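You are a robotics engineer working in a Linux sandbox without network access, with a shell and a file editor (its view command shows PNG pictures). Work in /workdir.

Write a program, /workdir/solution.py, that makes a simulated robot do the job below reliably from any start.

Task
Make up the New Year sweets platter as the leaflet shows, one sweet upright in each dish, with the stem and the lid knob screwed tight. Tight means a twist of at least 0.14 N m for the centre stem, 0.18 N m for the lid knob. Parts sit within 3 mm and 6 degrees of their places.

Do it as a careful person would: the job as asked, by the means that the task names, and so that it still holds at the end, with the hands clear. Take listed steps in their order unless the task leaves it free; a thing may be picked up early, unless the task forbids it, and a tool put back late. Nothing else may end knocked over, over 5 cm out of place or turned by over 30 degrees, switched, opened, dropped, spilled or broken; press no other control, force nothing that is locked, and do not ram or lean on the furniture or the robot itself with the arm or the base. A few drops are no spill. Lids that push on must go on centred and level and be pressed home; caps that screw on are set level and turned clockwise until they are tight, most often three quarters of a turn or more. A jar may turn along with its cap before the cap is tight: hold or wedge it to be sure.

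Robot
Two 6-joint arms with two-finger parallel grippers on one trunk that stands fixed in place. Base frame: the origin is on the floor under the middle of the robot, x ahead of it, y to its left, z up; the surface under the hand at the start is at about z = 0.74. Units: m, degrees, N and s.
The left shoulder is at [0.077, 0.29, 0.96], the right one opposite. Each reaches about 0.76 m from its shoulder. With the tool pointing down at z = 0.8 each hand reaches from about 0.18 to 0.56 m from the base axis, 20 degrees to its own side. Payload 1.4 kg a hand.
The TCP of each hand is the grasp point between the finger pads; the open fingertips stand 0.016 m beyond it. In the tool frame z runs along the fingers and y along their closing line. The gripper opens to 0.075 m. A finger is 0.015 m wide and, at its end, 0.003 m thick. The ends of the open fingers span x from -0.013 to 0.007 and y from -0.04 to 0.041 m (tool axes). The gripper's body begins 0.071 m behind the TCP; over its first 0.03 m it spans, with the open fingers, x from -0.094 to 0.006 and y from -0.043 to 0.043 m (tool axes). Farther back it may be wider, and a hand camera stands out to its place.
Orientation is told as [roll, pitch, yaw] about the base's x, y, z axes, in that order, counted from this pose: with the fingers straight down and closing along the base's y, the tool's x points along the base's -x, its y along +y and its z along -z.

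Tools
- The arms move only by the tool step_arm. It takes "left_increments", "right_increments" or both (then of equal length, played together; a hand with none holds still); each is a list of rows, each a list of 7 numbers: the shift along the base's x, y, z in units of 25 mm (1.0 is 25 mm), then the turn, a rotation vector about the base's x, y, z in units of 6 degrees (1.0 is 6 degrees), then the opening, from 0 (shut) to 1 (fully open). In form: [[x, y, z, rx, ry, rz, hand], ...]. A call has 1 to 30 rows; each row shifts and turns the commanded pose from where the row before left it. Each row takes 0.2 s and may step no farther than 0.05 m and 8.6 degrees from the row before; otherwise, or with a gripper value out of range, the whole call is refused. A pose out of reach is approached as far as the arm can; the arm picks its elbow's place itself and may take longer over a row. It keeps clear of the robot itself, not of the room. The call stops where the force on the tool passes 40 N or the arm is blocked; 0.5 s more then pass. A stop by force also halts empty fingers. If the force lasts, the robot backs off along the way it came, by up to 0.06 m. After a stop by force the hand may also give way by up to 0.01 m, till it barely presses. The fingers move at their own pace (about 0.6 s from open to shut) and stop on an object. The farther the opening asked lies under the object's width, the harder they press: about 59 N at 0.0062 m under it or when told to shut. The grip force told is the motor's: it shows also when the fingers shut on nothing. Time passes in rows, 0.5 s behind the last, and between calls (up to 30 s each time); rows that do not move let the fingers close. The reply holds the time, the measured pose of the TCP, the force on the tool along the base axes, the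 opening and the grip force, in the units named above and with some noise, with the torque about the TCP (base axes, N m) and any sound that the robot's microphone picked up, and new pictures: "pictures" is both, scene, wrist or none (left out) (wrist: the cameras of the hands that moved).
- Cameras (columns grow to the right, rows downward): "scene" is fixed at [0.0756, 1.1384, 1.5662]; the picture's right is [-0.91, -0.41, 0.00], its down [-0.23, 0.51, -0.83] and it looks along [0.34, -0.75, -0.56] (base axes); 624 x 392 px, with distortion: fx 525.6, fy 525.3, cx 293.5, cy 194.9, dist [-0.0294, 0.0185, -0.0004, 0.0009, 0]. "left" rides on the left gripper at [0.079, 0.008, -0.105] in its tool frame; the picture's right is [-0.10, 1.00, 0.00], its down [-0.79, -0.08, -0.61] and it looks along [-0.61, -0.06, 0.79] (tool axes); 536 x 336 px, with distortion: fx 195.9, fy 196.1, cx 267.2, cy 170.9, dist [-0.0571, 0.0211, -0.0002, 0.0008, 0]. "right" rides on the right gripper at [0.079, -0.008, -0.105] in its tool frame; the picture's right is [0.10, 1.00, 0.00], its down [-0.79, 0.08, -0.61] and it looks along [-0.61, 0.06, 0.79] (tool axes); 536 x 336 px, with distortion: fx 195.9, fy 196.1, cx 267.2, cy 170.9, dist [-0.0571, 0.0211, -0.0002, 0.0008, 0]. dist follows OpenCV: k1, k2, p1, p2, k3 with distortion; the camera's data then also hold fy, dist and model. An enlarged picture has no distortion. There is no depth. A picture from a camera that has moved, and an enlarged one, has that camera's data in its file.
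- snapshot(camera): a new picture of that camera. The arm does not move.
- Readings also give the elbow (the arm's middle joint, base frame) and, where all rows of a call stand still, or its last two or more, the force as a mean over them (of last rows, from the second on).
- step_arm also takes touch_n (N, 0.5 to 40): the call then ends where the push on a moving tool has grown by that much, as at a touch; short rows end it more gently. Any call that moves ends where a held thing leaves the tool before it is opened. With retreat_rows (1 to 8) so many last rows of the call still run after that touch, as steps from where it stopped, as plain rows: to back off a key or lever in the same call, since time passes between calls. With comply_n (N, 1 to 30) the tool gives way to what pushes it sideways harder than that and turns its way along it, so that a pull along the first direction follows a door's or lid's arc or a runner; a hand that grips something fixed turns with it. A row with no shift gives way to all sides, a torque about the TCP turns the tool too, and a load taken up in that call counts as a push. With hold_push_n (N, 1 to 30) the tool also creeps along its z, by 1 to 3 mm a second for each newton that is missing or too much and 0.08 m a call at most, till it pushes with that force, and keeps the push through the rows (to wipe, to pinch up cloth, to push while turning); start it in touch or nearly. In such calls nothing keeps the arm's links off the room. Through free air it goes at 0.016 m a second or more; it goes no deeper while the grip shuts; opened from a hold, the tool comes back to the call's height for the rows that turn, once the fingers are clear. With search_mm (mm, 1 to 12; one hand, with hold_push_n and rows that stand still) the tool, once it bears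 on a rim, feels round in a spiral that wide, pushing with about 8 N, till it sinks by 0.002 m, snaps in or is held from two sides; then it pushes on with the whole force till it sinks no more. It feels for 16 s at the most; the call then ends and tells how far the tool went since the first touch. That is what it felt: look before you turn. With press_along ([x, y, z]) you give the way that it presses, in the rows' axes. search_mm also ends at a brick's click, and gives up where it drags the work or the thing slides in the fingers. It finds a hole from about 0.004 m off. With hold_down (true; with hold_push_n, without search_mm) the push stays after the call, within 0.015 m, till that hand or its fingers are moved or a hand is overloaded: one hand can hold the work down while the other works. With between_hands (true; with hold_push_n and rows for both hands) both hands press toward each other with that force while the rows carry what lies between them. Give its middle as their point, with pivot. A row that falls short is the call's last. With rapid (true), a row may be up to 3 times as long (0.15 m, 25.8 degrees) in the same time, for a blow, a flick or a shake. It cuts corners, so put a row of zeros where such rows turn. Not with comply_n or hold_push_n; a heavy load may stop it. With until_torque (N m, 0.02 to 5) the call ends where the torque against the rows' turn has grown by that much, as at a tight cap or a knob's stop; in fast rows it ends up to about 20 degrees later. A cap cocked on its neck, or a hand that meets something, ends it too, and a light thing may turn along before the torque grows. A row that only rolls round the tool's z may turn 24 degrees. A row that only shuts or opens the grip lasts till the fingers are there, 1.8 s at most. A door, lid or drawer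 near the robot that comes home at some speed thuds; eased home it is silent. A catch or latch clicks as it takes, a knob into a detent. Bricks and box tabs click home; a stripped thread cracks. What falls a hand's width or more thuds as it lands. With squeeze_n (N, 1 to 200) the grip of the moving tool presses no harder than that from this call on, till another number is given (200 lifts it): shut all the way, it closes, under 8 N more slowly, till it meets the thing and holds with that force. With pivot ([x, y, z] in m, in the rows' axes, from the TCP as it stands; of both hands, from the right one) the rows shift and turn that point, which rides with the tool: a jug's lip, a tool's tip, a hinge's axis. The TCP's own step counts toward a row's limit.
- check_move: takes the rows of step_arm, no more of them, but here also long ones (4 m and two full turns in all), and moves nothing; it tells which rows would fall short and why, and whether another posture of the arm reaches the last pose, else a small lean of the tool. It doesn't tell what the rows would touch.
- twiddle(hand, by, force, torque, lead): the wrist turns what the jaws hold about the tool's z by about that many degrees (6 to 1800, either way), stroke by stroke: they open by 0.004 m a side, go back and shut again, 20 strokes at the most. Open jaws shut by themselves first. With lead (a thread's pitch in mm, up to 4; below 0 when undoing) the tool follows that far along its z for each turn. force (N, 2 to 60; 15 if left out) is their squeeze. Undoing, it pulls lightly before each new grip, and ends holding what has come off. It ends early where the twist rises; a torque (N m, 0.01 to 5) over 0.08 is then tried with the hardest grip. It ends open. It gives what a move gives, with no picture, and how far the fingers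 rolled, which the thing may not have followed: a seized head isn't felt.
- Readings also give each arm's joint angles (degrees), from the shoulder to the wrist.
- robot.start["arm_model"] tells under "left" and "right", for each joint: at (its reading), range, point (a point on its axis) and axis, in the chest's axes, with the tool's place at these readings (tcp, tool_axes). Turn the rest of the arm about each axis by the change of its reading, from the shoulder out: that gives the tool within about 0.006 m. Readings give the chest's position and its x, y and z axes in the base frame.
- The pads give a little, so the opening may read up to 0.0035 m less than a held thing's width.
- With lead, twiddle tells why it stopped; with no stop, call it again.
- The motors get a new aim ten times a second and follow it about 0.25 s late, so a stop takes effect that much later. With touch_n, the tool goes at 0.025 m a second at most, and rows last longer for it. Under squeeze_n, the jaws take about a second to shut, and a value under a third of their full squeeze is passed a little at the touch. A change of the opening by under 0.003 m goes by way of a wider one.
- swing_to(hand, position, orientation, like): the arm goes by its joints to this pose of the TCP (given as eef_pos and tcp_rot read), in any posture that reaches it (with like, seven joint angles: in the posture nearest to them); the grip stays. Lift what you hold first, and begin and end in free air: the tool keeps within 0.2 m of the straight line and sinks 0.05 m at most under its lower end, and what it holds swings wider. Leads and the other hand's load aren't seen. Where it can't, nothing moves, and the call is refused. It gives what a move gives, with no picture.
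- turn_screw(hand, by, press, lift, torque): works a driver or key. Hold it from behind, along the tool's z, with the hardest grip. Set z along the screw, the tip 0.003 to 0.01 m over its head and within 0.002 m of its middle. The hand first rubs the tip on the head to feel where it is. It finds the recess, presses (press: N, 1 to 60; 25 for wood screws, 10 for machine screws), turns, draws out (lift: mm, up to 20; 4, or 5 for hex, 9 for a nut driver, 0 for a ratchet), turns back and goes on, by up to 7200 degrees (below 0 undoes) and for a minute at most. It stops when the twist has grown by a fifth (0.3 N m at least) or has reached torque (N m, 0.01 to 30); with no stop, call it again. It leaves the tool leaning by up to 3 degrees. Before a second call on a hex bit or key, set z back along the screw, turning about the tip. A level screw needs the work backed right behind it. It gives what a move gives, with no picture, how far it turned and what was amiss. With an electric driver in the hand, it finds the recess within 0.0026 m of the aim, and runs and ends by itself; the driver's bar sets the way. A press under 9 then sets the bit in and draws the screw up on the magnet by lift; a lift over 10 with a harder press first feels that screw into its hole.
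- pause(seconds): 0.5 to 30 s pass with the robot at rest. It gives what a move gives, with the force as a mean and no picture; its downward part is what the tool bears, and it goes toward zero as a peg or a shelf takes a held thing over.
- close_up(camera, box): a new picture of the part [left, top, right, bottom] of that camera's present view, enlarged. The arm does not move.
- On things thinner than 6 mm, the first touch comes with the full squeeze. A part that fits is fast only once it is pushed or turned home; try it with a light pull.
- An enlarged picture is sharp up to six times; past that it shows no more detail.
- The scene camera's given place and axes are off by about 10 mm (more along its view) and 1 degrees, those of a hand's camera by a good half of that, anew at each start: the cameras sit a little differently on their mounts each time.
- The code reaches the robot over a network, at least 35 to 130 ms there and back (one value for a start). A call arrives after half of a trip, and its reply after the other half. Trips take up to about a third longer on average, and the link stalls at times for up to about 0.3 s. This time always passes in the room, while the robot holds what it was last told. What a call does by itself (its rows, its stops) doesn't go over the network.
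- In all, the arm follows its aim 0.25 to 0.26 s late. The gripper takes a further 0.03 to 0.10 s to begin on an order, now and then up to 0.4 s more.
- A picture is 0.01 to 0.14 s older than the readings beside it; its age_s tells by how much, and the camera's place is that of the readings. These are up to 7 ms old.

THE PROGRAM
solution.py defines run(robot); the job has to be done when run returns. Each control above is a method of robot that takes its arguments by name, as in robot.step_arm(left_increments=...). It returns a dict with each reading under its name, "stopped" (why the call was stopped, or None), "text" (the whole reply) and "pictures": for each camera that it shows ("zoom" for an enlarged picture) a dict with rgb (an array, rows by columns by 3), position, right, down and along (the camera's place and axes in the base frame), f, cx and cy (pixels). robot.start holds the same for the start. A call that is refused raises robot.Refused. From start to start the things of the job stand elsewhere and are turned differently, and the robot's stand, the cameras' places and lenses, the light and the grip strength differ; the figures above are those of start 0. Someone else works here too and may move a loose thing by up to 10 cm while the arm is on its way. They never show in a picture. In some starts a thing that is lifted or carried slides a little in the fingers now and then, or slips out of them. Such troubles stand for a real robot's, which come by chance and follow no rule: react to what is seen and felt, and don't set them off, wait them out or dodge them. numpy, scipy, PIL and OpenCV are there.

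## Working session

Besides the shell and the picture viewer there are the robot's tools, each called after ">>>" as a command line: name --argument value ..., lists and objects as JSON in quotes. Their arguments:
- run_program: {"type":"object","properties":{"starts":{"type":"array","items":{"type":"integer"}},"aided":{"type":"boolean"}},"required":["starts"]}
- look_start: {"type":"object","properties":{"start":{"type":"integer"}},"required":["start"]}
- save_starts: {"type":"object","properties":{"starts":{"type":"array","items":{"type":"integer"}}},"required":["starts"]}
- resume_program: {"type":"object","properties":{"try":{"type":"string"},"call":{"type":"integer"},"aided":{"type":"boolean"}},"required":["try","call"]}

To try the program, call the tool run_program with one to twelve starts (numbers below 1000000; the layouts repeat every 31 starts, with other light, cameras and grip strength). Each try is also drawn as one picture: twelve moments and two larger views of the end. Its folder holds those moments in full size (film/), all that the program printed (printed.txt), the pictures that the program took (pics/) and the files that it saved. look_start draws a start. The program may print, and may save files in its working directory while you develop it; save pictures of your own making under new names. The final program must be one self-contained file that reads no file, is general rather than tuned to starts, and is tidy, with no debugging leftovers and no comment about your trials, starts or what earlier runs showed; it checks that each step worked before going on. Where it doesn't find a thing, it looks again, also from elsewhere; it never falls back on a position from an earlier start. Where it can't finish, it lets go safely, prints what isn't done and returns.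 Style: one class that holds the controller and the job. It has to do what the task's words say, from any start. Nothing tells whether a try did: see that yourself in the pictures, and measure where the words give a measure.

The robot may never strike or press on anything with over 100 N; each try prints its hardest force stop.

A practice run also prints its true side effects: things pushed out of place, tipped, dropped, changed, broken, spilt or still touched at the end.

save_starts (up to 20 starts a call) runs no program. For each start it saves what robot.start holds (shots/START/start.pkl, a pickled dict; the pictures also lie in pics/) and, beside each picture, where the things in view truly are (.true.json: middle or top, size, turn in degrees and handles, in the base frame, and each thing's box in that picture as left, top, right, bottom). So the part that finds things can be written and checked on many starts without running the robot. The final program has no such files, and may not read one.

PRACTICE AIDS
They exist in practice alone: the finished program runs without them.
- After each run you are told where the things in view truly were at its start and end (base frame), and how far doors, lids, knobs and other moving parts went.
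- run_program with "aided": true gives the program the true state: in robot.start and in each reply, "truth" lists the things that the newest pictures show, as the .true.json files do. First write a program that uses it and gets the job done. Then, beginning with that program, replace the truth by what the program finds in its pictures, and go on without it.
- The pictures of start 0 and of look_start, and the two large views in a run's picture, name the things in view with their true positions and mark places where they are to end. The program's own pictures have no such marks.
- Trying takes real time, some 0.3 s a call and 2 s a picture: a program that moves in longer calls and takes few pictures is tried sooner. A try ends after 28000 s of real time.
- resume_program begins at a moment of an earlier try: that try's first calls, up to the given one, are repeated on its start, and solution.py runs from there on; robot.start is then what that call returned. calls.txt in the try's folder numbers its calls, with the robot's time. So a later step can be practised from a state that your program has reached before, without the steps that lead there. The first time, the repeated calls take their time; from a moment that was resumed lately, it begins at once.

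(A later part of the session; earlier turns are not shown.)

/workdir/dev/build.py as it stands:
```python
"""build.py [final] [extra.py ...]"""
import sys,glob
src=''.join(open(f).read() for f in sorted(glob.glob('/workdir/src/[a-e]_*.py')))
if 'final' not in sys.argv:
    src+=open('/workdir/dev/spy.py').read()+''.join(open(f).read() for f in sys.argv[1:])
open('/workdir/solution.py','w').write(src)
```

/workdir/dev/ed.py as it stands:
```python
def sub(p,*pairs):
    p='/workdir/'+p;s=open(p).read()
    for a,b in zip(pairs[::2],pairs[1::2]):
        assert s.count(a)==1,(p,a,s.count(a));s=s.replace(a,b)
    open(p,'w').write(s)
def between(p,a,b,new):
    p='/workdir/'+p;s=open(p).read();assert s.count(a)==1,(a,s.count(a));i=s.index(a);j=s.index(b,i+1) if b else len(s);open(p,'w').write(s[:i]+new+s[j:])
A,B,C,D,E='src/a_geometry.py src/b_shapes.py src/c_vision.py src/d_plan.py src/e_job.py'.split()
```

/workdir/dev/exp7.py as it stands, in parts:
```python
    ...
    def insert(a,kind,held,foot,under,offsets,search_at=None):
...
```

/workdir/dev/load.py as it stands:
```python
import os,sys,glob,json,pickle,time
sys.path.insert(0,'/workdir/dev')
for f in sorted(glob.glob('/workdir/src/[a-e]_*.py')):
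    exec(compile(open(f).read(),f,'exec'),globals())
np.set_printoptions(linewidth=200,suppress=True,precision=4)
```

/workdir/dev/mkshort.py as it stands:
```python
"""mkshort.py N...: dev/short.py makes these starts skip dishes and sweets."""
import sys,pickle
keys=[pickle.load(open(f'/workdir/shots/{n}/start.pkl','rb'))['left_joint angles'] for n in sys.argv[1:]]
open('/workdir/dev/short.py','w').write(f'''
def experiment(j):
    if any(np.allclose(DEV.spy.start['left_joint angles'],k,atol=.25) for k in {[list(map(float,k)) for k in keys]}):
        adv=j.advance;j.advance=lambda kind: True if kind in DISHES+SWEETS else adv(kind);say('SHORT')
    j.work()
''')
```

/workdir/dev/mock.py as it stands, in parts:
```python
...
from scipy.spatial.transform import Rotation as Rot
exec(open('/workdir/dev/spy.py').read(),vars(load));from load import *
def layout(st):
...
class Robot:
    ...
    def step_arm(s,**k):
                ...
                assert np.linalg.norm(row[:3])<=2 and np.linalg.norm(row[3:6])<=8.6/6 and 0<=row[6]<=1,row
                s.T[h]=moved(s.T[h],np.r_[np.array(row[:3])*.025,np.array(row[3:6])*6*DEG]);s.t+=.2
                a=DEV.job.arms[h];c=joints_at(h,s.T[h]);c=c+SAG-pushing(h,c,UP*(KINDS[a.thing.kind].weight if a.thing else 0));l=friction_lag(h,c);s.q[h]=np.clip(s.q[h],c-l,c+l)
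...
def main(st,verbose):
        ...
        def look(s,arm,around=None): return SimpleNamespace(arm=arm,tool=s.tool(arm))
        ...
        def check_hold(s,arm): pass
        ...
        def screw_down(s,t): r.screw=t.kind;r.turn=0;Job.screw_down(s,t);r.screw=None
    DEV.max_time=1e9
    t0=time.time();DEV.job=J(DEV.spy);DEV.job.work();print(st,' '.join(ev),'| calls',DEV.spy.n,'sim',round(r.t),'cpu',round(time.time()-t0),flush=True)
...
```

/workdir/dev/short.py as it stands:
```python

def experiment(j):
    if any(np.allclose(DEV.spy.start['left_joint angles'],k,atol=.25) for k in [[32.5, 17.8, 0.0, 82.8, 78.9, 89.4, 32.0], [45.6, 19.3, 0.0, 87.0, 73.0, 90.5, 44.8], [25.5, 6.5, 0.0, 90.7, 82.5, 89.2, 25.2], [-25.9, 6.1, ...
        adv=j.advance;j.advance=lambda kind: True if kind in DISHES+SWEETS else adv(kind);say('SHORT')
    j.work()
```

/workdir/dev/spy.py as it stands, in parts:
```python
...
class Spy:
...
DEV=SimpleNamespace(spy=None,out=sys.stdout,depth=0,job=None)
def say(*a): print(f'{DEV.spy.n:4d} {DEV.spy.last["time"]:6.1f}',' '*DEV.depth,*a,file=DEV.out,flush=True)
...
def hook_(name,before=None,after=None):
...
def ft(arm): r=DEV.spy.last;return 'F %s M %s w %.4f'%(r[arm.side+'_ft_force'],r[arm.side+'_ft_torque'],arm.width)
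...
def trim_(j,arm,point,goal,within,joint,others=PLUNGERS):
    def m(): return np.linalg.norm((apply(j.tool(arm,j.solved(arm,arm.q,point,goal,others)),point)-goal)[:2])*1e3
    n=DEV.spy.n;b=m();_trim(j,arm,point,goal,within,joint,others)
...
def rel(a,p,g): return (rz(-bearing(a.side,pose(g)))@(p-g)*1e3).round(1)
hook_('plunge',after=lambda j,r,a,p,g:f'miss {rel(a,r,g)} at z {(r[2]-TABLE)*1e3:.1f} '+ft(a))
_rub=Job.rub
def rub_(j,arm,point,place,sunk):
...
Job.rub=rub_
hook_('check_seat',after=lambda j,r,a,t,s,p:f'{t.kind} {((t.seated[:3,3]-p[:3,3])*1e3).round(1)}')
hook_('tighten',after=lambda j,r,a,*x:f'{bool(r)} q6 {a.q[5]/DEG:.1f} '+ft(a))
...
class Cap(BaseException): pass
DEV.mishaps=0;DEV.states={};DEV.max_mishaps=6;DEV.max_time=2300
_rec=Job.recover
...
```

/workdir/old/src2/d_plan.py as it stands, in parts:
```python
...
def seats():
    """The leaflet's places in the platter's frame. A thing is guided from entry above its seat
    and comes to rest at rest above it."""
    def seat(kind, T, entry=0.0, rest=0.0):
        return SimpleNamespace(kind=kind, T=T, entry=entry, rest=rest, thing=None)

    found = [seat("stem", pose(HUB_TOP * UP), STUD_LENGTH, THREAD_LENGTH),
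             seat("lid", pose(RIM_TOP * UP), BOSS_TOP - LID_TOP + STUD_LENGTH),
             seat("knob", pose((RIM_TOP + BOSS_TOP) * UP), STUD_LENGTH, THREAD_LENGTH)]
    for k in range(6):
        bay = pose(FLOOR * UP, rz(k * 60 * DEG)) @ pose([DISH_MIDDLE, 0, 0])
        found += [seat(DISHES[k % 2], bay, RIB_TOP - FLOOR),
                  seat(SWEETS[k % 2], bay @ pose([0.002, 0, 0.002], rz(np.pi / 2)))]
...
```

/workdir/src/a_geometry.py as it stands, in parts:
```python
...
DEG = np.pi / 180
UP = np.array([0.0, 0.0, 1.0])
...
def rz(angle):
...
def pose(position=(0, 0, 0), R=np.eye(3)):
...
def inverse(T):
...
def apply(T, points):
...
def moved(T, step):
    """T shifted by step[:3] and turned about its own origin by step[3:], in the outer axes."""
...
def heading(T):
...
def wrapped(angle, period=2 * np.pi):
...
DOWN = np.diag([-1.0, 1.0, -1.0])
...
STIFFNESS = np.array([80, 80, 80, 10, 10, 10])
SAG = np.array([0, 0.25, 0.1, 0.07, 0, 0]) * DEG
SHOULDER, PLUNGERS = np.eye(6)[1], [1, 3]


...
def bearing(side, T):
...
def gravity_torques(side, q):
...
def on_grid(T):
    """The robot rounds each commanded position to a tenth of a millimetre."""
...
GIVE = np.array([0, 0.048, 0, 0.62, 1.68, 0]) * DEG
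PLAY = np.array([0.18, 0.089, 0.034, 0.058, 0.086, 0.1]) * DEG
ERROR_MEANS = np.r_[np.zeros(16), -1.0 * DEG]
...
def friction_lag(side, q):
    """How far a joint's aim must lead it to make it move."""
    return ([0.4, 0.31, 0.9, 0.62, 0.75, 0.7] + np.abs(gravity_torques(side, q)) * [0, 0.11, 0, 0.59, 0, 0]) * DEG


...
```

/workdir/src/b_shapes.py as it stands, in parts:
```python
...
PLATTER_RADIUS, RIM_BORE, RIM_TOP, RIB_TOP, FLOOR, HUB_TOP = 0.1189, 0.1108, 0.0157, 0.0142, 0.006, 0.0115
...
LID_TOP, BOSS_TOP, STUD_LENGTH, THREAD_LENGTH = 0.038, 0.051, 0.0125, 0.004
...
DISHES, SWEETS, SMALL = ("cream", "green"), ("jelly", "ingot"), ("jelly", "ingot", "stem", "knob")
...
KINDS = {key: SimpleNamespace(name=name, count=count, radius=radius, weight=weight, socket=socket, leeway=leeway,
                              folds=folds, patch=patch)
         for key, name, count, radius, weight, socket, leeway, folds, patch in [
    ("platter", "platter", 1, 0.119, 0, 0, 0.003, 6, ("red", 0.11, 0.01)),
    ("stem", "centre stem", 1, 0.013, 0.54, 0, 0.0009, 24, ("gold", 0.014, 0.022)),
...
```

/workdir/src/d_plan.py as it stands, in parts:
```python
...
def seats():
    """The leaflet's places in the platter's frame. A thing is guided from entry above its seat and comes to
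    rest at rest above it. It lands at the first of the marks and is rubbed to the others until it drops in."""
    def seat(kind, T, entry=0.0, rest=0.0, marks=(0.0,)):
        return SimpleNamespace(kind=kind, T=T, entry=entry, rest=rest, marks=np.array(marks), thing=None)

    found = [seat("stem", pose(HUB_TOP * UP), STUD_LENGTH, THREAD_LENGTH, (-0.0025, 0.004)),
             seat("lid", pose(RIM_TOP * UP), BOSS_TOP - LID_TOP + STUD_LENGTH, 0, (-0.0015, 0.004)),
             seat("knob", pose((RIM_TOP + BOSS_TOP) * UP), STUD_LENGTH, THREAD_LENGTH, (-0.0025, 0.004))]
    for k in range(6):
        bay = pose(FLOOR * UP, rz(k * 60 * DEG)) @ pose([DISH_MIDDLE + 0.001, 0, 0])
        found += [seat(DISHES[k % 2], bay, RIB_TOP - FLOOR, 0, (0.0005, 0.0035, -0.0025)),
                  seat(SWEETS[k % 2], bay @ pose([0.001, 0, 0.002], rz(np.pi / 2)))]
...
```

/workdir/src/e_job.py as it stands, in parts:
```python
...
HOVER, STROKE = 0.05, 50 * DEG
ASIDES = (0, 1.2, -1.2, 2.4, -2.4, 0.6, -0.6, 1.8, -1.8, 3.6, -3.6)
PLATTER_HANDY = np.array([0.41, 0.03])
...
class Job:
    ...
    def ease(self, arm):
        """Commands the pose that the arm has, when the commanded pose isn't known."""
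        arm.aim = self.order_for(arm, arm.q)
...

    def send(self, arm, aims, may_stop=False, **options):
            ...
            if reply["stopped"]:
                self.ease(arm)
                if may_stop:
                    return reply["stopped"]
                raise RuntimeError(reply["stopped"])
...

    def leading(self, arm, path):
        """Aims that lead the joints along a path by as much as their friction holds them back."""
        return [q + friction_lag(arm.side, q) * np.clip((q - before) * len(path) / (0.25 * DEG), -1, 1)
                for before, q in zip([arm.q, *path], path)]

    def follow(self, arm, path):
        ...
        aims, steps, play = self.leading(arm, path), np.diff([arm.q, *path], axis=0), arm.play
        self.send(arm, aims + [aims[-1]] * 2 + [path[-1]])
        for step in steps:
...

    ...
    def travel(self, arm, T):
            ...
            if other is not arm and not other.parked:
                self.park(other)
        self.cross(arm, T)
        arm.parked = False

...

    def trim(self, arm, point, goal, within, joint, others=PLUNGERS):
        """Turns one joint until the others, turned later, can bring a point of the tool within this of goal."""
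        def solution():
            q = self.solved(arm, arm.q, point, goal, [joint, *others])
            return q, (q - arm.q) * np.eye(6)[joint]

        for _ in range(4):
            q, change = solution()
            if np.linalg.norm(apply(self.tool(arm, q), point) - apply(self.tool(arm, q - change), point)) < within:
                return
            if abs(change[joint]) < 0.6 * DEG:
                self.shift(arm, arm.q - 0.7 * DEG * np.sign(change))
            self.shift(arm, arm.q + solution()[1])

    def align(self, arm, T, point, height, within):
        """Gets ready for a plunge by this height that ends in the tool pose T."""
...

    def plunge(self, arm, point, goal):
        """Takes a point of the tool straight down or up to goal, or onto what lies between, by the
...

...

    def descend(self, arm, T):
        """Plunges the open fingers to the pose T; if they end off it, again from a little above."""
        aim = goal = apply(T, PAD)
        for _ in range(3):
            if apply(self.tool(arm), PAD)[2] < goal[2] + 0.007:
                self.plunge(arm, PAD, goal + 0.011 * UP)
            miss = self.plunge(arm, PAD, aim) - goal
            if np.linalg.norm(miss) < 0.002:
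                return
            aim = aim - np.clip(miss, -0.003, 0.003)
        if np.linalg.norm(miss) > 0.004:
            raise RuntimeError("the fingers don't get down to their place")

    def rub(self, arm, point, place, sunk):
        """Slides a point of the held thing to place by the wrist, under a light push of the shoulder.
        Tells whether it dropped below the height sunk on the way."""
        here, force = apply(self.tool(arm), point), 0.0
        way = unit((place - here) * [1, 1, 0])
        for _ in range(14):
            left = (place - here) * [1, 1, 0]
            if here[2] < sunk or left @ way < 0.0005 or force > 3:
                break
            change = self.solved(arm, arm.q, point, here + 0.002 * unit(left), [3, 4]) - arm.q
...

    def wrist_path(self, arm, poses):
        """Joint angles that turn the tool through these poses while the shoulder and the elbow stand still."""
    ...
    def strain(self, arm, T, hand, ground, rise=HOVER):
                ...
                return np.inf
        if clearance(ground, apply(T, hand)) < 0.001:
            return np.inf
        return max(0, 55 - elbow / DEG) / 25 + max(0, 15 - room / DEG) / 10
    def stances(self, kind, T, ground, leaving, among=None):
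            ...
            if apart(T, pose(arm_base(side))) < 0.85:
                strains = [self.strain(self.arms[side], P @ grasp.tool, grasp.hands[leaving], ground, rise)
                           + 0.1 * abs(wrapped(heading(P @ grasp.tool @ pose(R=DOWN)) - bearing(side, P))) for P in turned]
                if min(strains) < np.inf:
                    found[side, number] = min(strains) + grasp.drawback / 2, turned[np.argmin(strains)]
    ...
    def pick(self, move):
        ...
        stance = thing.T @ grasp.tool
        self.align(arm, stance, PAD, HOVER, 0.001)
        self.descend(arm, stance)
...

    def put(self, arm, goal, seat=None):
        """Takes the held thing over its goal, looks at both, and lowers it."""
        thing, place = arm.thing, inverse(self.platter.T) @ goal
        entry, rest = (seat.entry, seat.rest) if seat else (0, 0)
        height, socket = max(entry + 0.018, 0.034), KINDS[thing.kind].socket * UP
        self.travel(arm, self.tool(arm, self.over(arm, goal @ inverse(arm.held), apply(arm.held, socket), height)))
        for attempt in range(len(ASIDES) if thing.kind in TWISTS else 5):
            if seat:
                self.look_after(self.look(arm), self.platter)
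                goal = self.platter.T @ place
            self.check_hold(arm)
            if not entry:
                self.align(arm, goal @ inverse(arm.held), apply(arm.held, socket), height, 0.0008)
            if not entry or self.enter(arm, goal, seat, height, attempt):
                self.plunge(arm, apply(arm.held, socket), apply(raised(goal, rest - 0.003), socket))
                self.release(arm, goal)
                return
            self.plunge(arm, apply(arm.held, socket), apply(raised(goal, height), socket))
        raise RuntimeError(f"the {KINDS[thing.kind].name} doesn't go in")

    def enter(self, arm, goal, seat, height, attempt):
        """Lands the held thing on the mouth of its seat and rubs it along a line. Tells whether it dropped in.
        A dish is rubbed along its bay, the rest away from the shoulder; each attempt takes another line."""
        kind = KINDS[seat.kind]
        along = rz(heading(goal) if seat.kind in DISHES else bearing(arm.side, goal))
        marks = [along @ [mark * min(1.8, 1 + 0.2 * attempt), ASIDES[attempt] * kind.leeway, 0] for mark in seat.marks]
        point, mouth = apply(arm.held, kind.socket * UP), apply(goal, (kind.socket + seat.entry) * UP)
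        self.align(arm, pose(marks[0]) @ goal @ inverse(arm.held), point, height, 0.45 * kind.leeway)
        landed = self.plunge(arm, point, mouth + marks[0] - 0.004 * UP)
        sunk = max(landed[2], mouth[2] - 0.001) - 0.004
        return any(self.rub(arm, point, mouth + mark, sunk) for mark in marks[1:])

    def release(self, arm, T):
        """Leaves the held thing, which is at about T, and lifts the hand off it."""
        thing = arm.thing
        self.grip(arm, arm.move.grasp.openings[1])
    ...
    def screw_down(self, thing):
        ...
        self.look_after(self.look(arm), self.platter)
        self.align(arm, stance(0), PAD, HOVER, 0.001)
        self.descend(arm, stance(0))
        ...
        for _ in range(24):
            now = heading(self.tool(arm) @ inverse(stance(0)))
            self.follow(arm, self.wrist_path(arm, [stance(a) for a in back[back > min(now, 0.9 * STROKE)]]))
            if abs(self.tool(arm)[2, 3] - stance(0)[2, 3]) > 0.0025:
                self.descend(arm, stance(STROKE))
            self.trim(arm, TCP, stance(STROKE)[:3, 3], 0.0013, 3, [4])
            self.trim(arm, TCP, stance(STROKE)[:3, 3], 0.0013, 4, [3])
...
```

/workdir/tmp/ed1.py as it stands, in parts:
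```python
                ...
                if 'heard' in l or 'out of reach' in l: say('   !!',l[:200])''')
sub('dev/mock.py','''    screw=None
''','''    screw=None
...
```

```bash
cd /workdir; cat > tmp/e21.py <<'EOF'
import sys;sys.path.insert(0,'dev')
from ed import *
sub(A,'SAG = np.array([0, 0.25, 0.1, 0.07, 0, 0]) * DEG','SAG = np.array([0, 0.18, 0.1, 0, 0, 0]) * DEG',
 'PLAY = np.array([0.18, 0.089, 0.034, 0.058, 0.086, 0.1]) * DEG','PLAY = np.array([0.19, 0.09, 0.025, 0.045, 0.12, 0.1]) * DEG',
 '([0.4, 0.31, 0.9, 0.62, 0.75, 0.7] + np.abs(gravity_torques(side, q)) * [0, 0.11, 0, 0.59, 0, 0]) * DEG',
 '([0.34, 0.31, 0.78, 0.45, 0.69, 0.68] + np.abs(gravity_torques(side, q)) * [0, 0.11, 0, 0.5, 0, 0]) * DEG')
sub(D,'''    rest at rest above it. It lands at the first of the marks and is rubbed to the others until it drops in."""
    def seat(kind, T, entry=0.0, rest=0.0, marks=(0.0,)):
        return SimpleNamespace(kind=kind, T=T, entry=entry, rest=rest, marks=np.array(marks), thing=None)
''','''    rest at rest above it."""
    def seat(kind, T, entry=0.0, rest=0.0):
        return SimpleNamespace(kind=kind, T=T, entry=entry, rest=rest, thing=None)
''',
'STUD_LENGTH, THREAD_LENGTH, (-0.0025, 0.004)),\n','STUD_LENGTH, THREAD_LENGTH),\n',
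'STUD_LENGTH, 0, (-0.0015, 0.004)),','STUD_LENGTH),',
'STUD_LENGTH, THREAD_LENGTH, (-0.0025, 0.004))]','STUD_LENGTH, THREAD_LENGTH)]',
'RIB_TOP - FLOOR, 0, (0.0005, 0.0035, -0.0025)),','RIB_TOP - FLOOR),')
sub(E,'ASIDES = (0, 1.2, -1.2, 2.4, -2.4, 0.6, -0.6, 1.8, -1.8, 3.6, -3.6)',
'''# Where to try in turn for a seat that is missed, in units of the thing's leeway.
ASIDES = [np.zeros(3)] + [out * rz((turn + step) * DEG)[:, 0] for out, turn in ((1.5, 0), (2.6, 30), (3, 0))
                          for step in (0, 180, 120, 300, 60, 240)]''',
'len(path) / (0.25 * DEG)','len(path) / (0.1 * DEG)',
'self.send(arm, aims + [aims[-1]] * 2 + [path[-1]])','self.send(arm, aims + aims[-1:] * 2)',
'''                self.park(other)
        self.cross(arm, T)''','''                self.park(other)
        self.ease(arm)
        self.cross(arm, T)''',
'"""Commands the pose that the arm has, when the commanded pose isn\'t known."""','"""Commands the pose that the arm has, so that the commanded pose is known again."""')
between(E,'    def trim(self','    def align(','''    def trim(self, arm, point, goal, within, joint, others=PLUNGERS):
        """Turns one joint until the others, turned later, can bring a point of the tool within this of goal."""
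        extra = 0.0
        for _ in range(5):
            q, before = self.solved(arm, arm.q, point, goal, [joint, *others]), arm.q
            change = (q - before) * np.eye(6)[joint]
            if np.linalg.norm(apply(self.tool(arm, q), point) - apply(self.tool(arm, q - change), point)) < within:
                return
            self.shift(arm, before + change + extra * np.sign(change))
            extra = extra + 0.15 * DEG if (arm.q - before)[joint] / change[joint] < 0.3 else 0.0

''')
between(E,'    def align(','    def plunge(','''    def align(self, arm, T, point, height):
        """Gets ready for a plunge by this height that ends in the tool pose T. Tells whether the arm had to swing."""
        q, before = self.over(arm, T, point, height), arm.q
        if (np.abs(q - arm.q) > np.array([0.5, 1.5, 0.7, 2.5, 1.0, 0.5]) * DEG).any():
            self.shift(arm, q)
        self.trim(arm, point, apply(T, point), 0.0025, 0)
        self.trim(arm, point, apply(T, point), 0.0012, 4)
        return abs(arm.q[0] - before[0]) > 0.15 * DEG

''')
between(E,'    def descend(','    def wrist_path(','''    def descend(self, arm, T):
        """Plunges the open fingers to the pose T, and sets them true if they end well off it."""
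        goal = apply(T, PAD)
        if self.plunge(arm, PAD, goal)[2] < goal[2] + 0.007:
            for joint, others in ((3, [1, 4]), (4, [1]), (1, [])):
                self.trim(arm, PAD, goal, 0.002, joint, others)
        if np.linalg.norm(apply(self.tool(arm), PAD) - goal) > 0.005:
            raise RuntimeError("the fingers don't get down to their place")

    def land(self, arm, point, goal, depth):
        """Sets a point of the held thing true just over goal. Then the shoulder alone nods, so that the point
        passes through goal and goes deeper by depth, if nothing is in the way. Tells how far it sank below goal.
        The wrist's roll, where it points the right way, sets a round thing more finely than its pitch does."""
        kind = KINDS[arm.thing.kind]
        self.plunge(arm, point, goal + 0.0045 * UP)
        self.trim(arm, point, goal, 0.4 * kind.leeway, 5 if kind.folds == 24 and abs(arm.q[5]) > 35 * DEG else 3, [1, 4])
        self.trim(arm, point, goal, 0.4 * kind.leeway, 4, [1])
        q = self.solved(arm, arm.q, point, goal, [1])
        self.follow(arm, np.linspace(arm.q, q - SHOULDER * depth / self.rates(arm, q, goal)[2, 1], 8)[1:])
        return goal[2] - apply(self.tool(arm), point)[2]

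''')
sub(E,'''        if clearance(ground, apply(T, hand)) < 0.001:
''','''        if clearance(ground, apply(T, hand)) < 0.001 or apply(T, hand)[:, 0].min() < TRUNK_FRONT:
''','''                strains = [self.strain(self.arms[side], P @ grasp.tool, grasp.hands[leaving], ground, rise)
                           + 0.1 * abs(wrapped(heading(P @ grasp.tool @ pose(R=DOWN)) - bearing(side, P))) for P in turned]
''','''                rolls = [abs(wrapped(heading(P @ grasp.tool @ pose(R=DOWN)) - bearing(side, P))) for P in turned]
                strains = [self.strain(self.arms[side], P @ grasp.tool, grasp.hands[leaving], ground, rise)
                           + (0.5 * abs(roll - 65 * DEG) if leaving and folds == 24 else 0.1 * roll)
                           for P, roll in zip(turned, rolls)]
''','self.align(arm, stance, PAD, HOVER, 0.001)','self.align(arm, stance, PAD, HOVER)','self.align(arm, stance(0), PAD, HOVER, 0.001)','self.align(arm, stance(0), PAD, HOVER)',
'''            now = heading(self.tool(arm) @ inverse(stance(0)))
            self.follow''','''            self.ease(arm)
            now = heading(self.tool(arm) @ inverse(stance(0)))
            self.follow''',
'''            if abs(self.tool(arm)[2, 3] - stance(0)[2, 3]) > 0.0025:
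                self.descend(arm, stance(STROKE))
''','''            self.trim(arm, TCP, stance(STROKE)[:3, 3], 0.0028, 1, [3, 4])
''')
sub(A,'SHOULDER, PLUNGERS = np.eye(6)[1], [1, 3]','SHOULDER, PLUNGERS = np.eye(6)[1], [1, 3]\nTRUNK_FRONT = 0.16')
between(E,'    def put(self','    def release(','''    def put(self, arm, goal, seat=None):
        """Takes the held thing over its goal, looks at both, and lowers it."""
        thing, kind, place = arm.thing, KINDS[arm.thing.kind], inverse(self.platter.T) @ goal
        height, socket = max((seat.entry if seat else 0) + 0.018, 0.034), kind.socket * UP
        self.travel(arm, self.tool(arm, self.over(arm, goal @ inverse(arm.held), apply(arm.held, socket), height)))
        for aside in ASIDES[:None if thing.kind in TWISTS else 7]:
            for _ in range(3):
                if seat:
                    self.look_after(self.look(arm), self.platter)
                    goal = self.platter.T @ place
                self.check_hold(arm)
                if not self.align(arm, goal @ inverse(arm.held), apply(arm.held, socket), height) or not seat:
                    break
            point, home = apply(arm.held, socket), apply(goal, socket)
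            if self.lower(arm, point, home, seat, rz(bearing(arm.side, goal)) @ aside * kind.leeway):
                self.release(arm, goal)
                return
            self.plunge(arm, point, home + height * UP)
        raise RuntimeError(f"the {kind.name} doesn't go in")

    def lower(self, arm, point, home, seat, aside):
        """Takes a point of the held thing home, through its seat's mouth if there is one. Tells whether it went."""
        if not seat:
            self.plunge(arm, point, home - 0.0025 * UP)
        elif seat.kind in SWEETS:
            self.land(arm, point, home, 0.002)
        elif self.land(arm, point, home + seat.entry * UP + aside, min(0.008, seat.entry - 0.002)) < 0.0035:
            return False
        elif seat.kind in DISHES:
            return self.land(arm, point, home, 0.0025) > 0.004 - seat.entry
        else:
            return self.plunge(arm, point, home + (seat.rest - 0.004) * UP)[2] < home[2] + seat.entry - 0.004
        return True

''')
between('dev/spy.py','_rub=Job.rub',"hook_('check_seat'",'''_land=Job.land
def land_(j,arm,point,goal,depth):
    fo=j.follow;rec=[]
    def f2(a,path):
        q=j.solved(a,a.q,point,goal,[1]);rec.append(rel(a,apply(j.tool(a,q),point),goal));return fo(a,path)
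    j.follow=f2;DEV.depth+=1
    try: r=_land(j,arm,point,goal,depth)
    finally: del j.follow;DEV.depth-=1
    say('land','aimed',rec[-1],'sank %.1f of %.1f'%(r*1e3,depth*1e3),'end',rel(arm,apply(j.tool(arm),point),goal),'q6 %.0f'%(arm.q[5]/DEG),ft(arm));return r
Job.land=land_
hook_('descend',after=lambda j,r,a,T:f'miss {rel(a,apply(j.tool(a),PAD),apply(T,PAD))}')
''')
sub('dev/spy.py','DEV.max_time=2300','DEV.max_time=3400',"def m(): return np.linalg.norm((apply(j.tool(arm,j.solved(arm,arm.q,point,goal,others)),point)-goal)[:2])*1e3","def m(): return np.linalg.norm((apply(j.tool(arm,j.solved(arm,arm.q,point,goal,others) if others else None),point)-goal))*1e3")
sub('dev/mkshort.py',"adv=j.advance;j.advance=lambda kind: True if kind in DISHES+SWEETS else adv(kind);say('SHORT')","adv=type(j).advance;type(j).advance=lambda j,kind: True if kind in DISHES+SWEETS else adv(j,kind);say('SHORT')")
sub('dev/mock.py','DEV.max_time=1e9','DEV.max_time=1e9;DEV.mishaps=0','s.T[h]=moved(s.T[h],np.r_[np.array(row[:3])*.025,np.array(row[3:6])*6*DEG]);','s.T[h]=on_grid(moved(s.T[h],np.r_[np.array(row[:3])*.025,np.array(row[3:6])*6*DEG]));')
EOF
mkdir -p old/src4; cp src/*.py old/src4/; python3 tmp/e21.py && timeout 550 python3 dev/mock.py 0 12 3; sed -n 1,90p tmp/mock12.txt | cut -c1-170
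```

```text
The platter is made up.
0 jeL*0.1 jeR*0.1 drag[0.55 0.02][0.43 0.03] stR*0.6 stR0.2 crL0.6 crL0.3 crL*0.8 crL0.1 grL0.0 grL0.9 grL*2.6 grR*1.0 grR0.2 jeL0.3 jeL0.2 jeR0.1 inR0.1 inR0.1 inR*0.4 inL0.2 liR*0.6 liR0.3 knR0.2 | calls 506 sim 1108 cpu 43
The platter is made up.
12 jeL*0.0 jeR*0.1 drag[0.48 0.02][0.41 0.03] stR0.1 crL0.4 crL0.3 crL0.7 grL0.9 grL0.2 grL*2.9 grL1.9 jeL0.2 jeL0.3 jeR0.1 inL0.2 inR0.2 inR0.1 liR0.2 knR0.2 | calls 431 sim 942 cpu 28
The platter is made up.
3 drag[ 0.45 -0.03][0.42 0.02] stR*0.6 stR0.1 crL0.5 crL0.3 crL0.2 grL0.2 grL3.6 grL0.3 jeL0.2 jeL0.1 jeR0.1 inL0.1 inR0.2 inR0.1 liR0.2 knR0.2 | calls 413 sim 893 cpu 21
  36   81.2  == draw_platter
  36   81.2  carry left jelly#8 [307.0 114.0 0.0 y-32] to [285.0 145.0 0.0 y30] spot strain 0.05 tilt 10 at [-4.  0.]
  39   88.9    look_after -> jelly [307.0 114.0 0.0 y-32] no truth
  40   90.5    trim 4 1.5 -> 0.1 1 calls
  41   94.5     plunge -> miss [ 0.  -0.1 -0. ] at z 25.8 F [0.0, 0.1, -0.5] M [0, 0, 0.5] w 0.0670
  41   94.5    descend -> miss [ 0.  -0.1 -0. ]
  43   96.3   pick -> F [0.0, 0.1, -0.5] M [0, 0, 0.5] w 0.0430
  44   98.9   plunge -> miss [-0.  -0.3 -0. ] at z 62.6 F [0.0, 0.1, -0.5] M [0, 0, 0.5] w 0.0430
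  47  106.2   plunge -> miss [ 0.1 -0.8  0.1] at z -2.4 F [0.0, 0.1, -0.5] M [0, 0, 0.5] w 0.0430
  50  112.0   plunge -> miss [ 0.1 -0.5  0.1] at z 85.3 F [0.0, 0.1, -0.5] M [0, 0, 0.5] w 0.0530
  50  112.0  == draw_platter
  50  112.0  carry right jelly#9 [320.0 17.0 0.0 y48] to [375.0 -140.0 0.0 y90] spot strain 0.06 tilt 10 at [-4.  0.]
  53  122.1    look_after -> jelly [320.0 17.0 0.0 y48] no truth
  54  123.7    trim 4 2.4 -> 0.1 1 calls
  55  127.7     plunge -> miss [-0.   0.1  0.1] at z 25.9 F [-0.2, 0.2, -0.3] M [0, 0, 0.5] w 0.0670
  55  127.7    descend -> miss [-0.   0.1  0.1]
  57  129.5   pick -> F [-0.2, 0.2, -0.3] M [0, 0, 0.5] w 0.0430
  58  132.1   plunge -> miss [-0.1  0.3  0. ] at z 62.7 F [-0.2, 0.2, -0.3] M [0, 0, 0.5] w 0.0430
  61  139.4   plunge -> miss [0.1 0.4 0.1] at z -2.4 F [-0.2, 0.2, -0.3] M [0, 0, 0.5] w 0.0430
  64  145.2   plunge -> miss [ 0.1  0.4 -0. ] at z 85.3 F [-0.2, 0.2, -0.3] M [0, 0, 0.5] w 0.0530
  64  145.2  == draw_platter
  64  145.2  drag [485.0 24.0 0.0 y2] to [410.0 30.0 0.0 y2]
  66  148.9    look_after -> platter [485.0 24.0 0.0 y2] no truth
  67  150.5    trim 4 1.7 -> 0.1 1 calls
  68  154.5     plunge -> miss [0.1 0.1 0. ] at z 12.8 F [-0.2, 0.2, -0.3] M [0, 0, 0.5] w 0.0318
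  68  154.5    descend -> miss [0.1 0.1 0. ]
  70  156.3   pick -> F [-0.2, 0.2, -0.3] M [0, 0, 0.5] w 0.0098
  74  165.7   plunge -> miss [-0.1  0.7 -0. ] at z 74.0 F [-0.2, 0.2, -0.3] M [0, 0, 0.5] w 0.0258
  74  165.7  drag -> [410.0 30.0 0.0 y2]no truth
  74  165.7  == draw_platter
  74  165.7  == advance stem
  74  165.7  carry right stem#1 [450.0 -213.0 0.0 y7] to [410.0 30.0 11.5 y107] seat strain 0.06 tilt 10 at [-4.  0.]
  76  171.4    look_after -> stem [450.0 -213.0 0.0 y7] no truth
  77  173.0    trim 4 1.4 -> 0.1 1 calls
  78  177.0     plunge -> miss [ 0.2 -0.1  0.2] at z 20.0 F [-0.2, 0.2, -0.3] M [0, 0, 0.5] w 0.0495
  78  177.0    descend -> miss [ 0.2 -0.1  0.2]
  80  178.8   pick -> F [-0.2, 0.2, -0.3] M [0, 0, 0.5] w 0.0235
  81  181.4   plunge -> miss [0.1 0.1 0.1] at z 56.9 F [-0.2, 0.2, -0.3] M [0, 0, 0.5] w 0.0235
  83  187.1   look_after -> platter [410.0 30.0 0.0 y2] no truth
  84  188.7   trim 4 2.3 -> 0.1 1 calls
  85  190.9    plunge -> miss [0.  0.4 0. ] at z 28.5 F [-0.2, 0.2, -0.3] M [0, 0, 0.5] w 0.0235
  86  192.7    trim 5 1.7 -> 0.0 1 calls
  87  194.3    trim 4 0.6 -> 0.1 1 calls
  88  196.7   land aimed [ 0.1  0.1 -0. ] sank 8.0 of 8.0 end [-3.3 -0.1 -8. ] q6 -65 F [-0.2, 0.2, -0.3] M [0, 0, 0.5] w 0.0235
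  89  198.1   plunge -> miss [-0.2 -0.1 -0.2] at z 11.3 F [-0.2, 0.2, -0.3] M [0, 0, 0.5] w 0.0235
  92  203.9   plunge -> miss [-0.1  0.6 -0.1] at z 92.9 F [-0.2, 0.2, -0.3] M [0, 0, 0.5] w 0.0415
  92  203.9    look_after -> stem [410.0 30.0 15.5 y107] no truth
  92  203.9   check_seat -> stem [0. 0. 0.]
  92  203.9  == advance stem
  92  203.9  screw_down stem
  95  215.8   look_after -> platter [410.0 30.0 0.0 y2] no truth
  96  217.4   trim 4 2.4 -> 0.0 1 calls
  97  221.4    plunge -> miss [ 0.1 -0.1  0. ] at z 33.7 F [0.0, 0.1, -0.5] M [0, 0, 0.5] w 0.0495
  97  221.4   descend -> miss [ 0.1 -0.1  0. ]
 101  227.3   clasp -> q6 49.7 z 44.3 F [0.0, 0.1, -0.5] M [0, 0, 0.5] w 0.0235
 108  240.6   clasp -> q6 49.7 z 44.4 F [0.0, 0.1, -0.5] M [0, 0, 0.5] w 0.0235
 115  253.9   clasp -> q6 49.7 z 44.4 F [0.0, 0.1, -0.5] M [0, 0, 0.5] w 0.0235
 122  267.2   clasp -> q6 49.7 z 44.4 F [0.0, 0.1, -0.5] M [0, 0, 0.5] w 0.0235
 123  271.0      !! stop: torque
 126  273.7    clasp -> q6 -49.5 z 44.3 F [0.0, 0.1, -0.5] M [0, 0, 0.5] w 0.0235
 128  275.7   tighten -> True q6 -49.5 F [0.0, 0.1, -0.5] M [0, 0, 0.5] w 0.0235
 131  281.5   plunge -> miss [-0.  -0.5  0. ] at z 85.2 F [0.0, 0.1, -0.5] M [0, 0, 0.5] w 0.0495
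 131  281.5   look_after -> stem [410.0 30.0 15.5 y107] no truth
 131  281.5  == advance stem
 131  281.5  == advance cream
 131  281.5  carry left cream#3 [457.0 231.0 0.0 y21] to [476.5 32.3 6.0 y2] seat strain 0.45 tilt 20 at [ -6. -30.]
 133  287.0    look_after -> cream [457.0 231.0 0.0 y21] no truth
 134  288.6    trim 4 1.2 -> 0.0 1 calls
 135  292.6     plunge -> miss [0.1 0.  0.1] at z 18.0 F [0.0, 0.1, -0.5] M [0, 0, 0.5] w 0.0276
 135  292.6    descend -> miss [0.1 0.  0.1]
 137  294.4   pick -> F [0.0, 0.1, -0.5] M [0, 0, 0.5] w 0.0036
 138  297.0   plunge -> miss [-0.  -0.1 -0. ] at z 54.3 F [0.0, 0.1, -0.5] M [0, 0, 0.5] w 0.0036
 140  301.3   look_after -> platter [410.0 30.0 0.0 y2] no truth
 141  302.9   trim 4 1.7 -> 0.2 1 calls
 142  305.3    plunge -> miss [ 0.1 -0.3  0.1] at z 18.8 F [0.0, 0.1, -0.5] M [0, 0, 0.5] w 0.0036
 143  306.9    trim 3 1.7 -> 0.1 1 calls
 144  309.3   land aimed [-0.1 -0.3  0. ] sank 6.2 of 6.2 end [-2.7 -0.1 -6.2] q6 8 F [0.0, 0.1, -0.5] M [0, 0, 0.5] w 0.0036
 145  310.5    plunge -> miss [ 0.1 -0.3  0.2] at z 10.7 F [0.0, 0.1, -0.5] M [0, 0, 0.5] w 0.0036
 146  312.1    trim 3 1.8 -> 0.1 1 calls
 147  314.5   land aimed [-0.1 -0.2  0.1] sank 2.5 of 2.5 end [-1.2 -0.1 -2.5] q6 8 F [0.0, 0.1, -0.5] M [0, 0, 0.5] w 0.0036
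 150  320.3   plunge -> miss [ 0.1 -0.5  0.2] at z 83.3 F [0.0, 0.1, -0.5] M [0, 0, 0.5] w 0.0136
 150  320.3    look_after -> cream [476.5 32.3 6.0 y2] no truth
 150  320.3   check_seat -> cream [0. 0. 0.]
 150  320.3  == advance cream
 150  320.3  carry left cream#2 [304.0 271.0 0.0 y10] to [374.8 86.4 6.0 y122] seat strain 0.28 tilt 10 at [41.  4.]
 152  325.2    look_after -> cream [304.0 271.0 0.0 y10] no truth
 153  329.2     plunge -> miss [-0.1 -1.1 -0.1] at z 17.2 F [0.0, 0.1, -0.5] M [0, 0, 0.5] w 0.0276
 153  329.2    descend -> miss [-0.1 -1.1 -0.1]
 155  331.0   pick -> F [0.0, 0.1, -0.5] M [0, 0, 0.5] w 0.0036
 156  333.6   plunge -> miss [0.  0.  0.2] at z 54.2 F [0.0, 0.1, -0.5] M [0, 0, 0.5] w 0.0036
```

```bash
cd /workdir; python3 dev/mkshort.py 1 3 9 17 && python3 dev/build.py dev/short.py && python3 -c "import ast;ast.parse(open('solution.py').read())"
```

```text
(no output)
```

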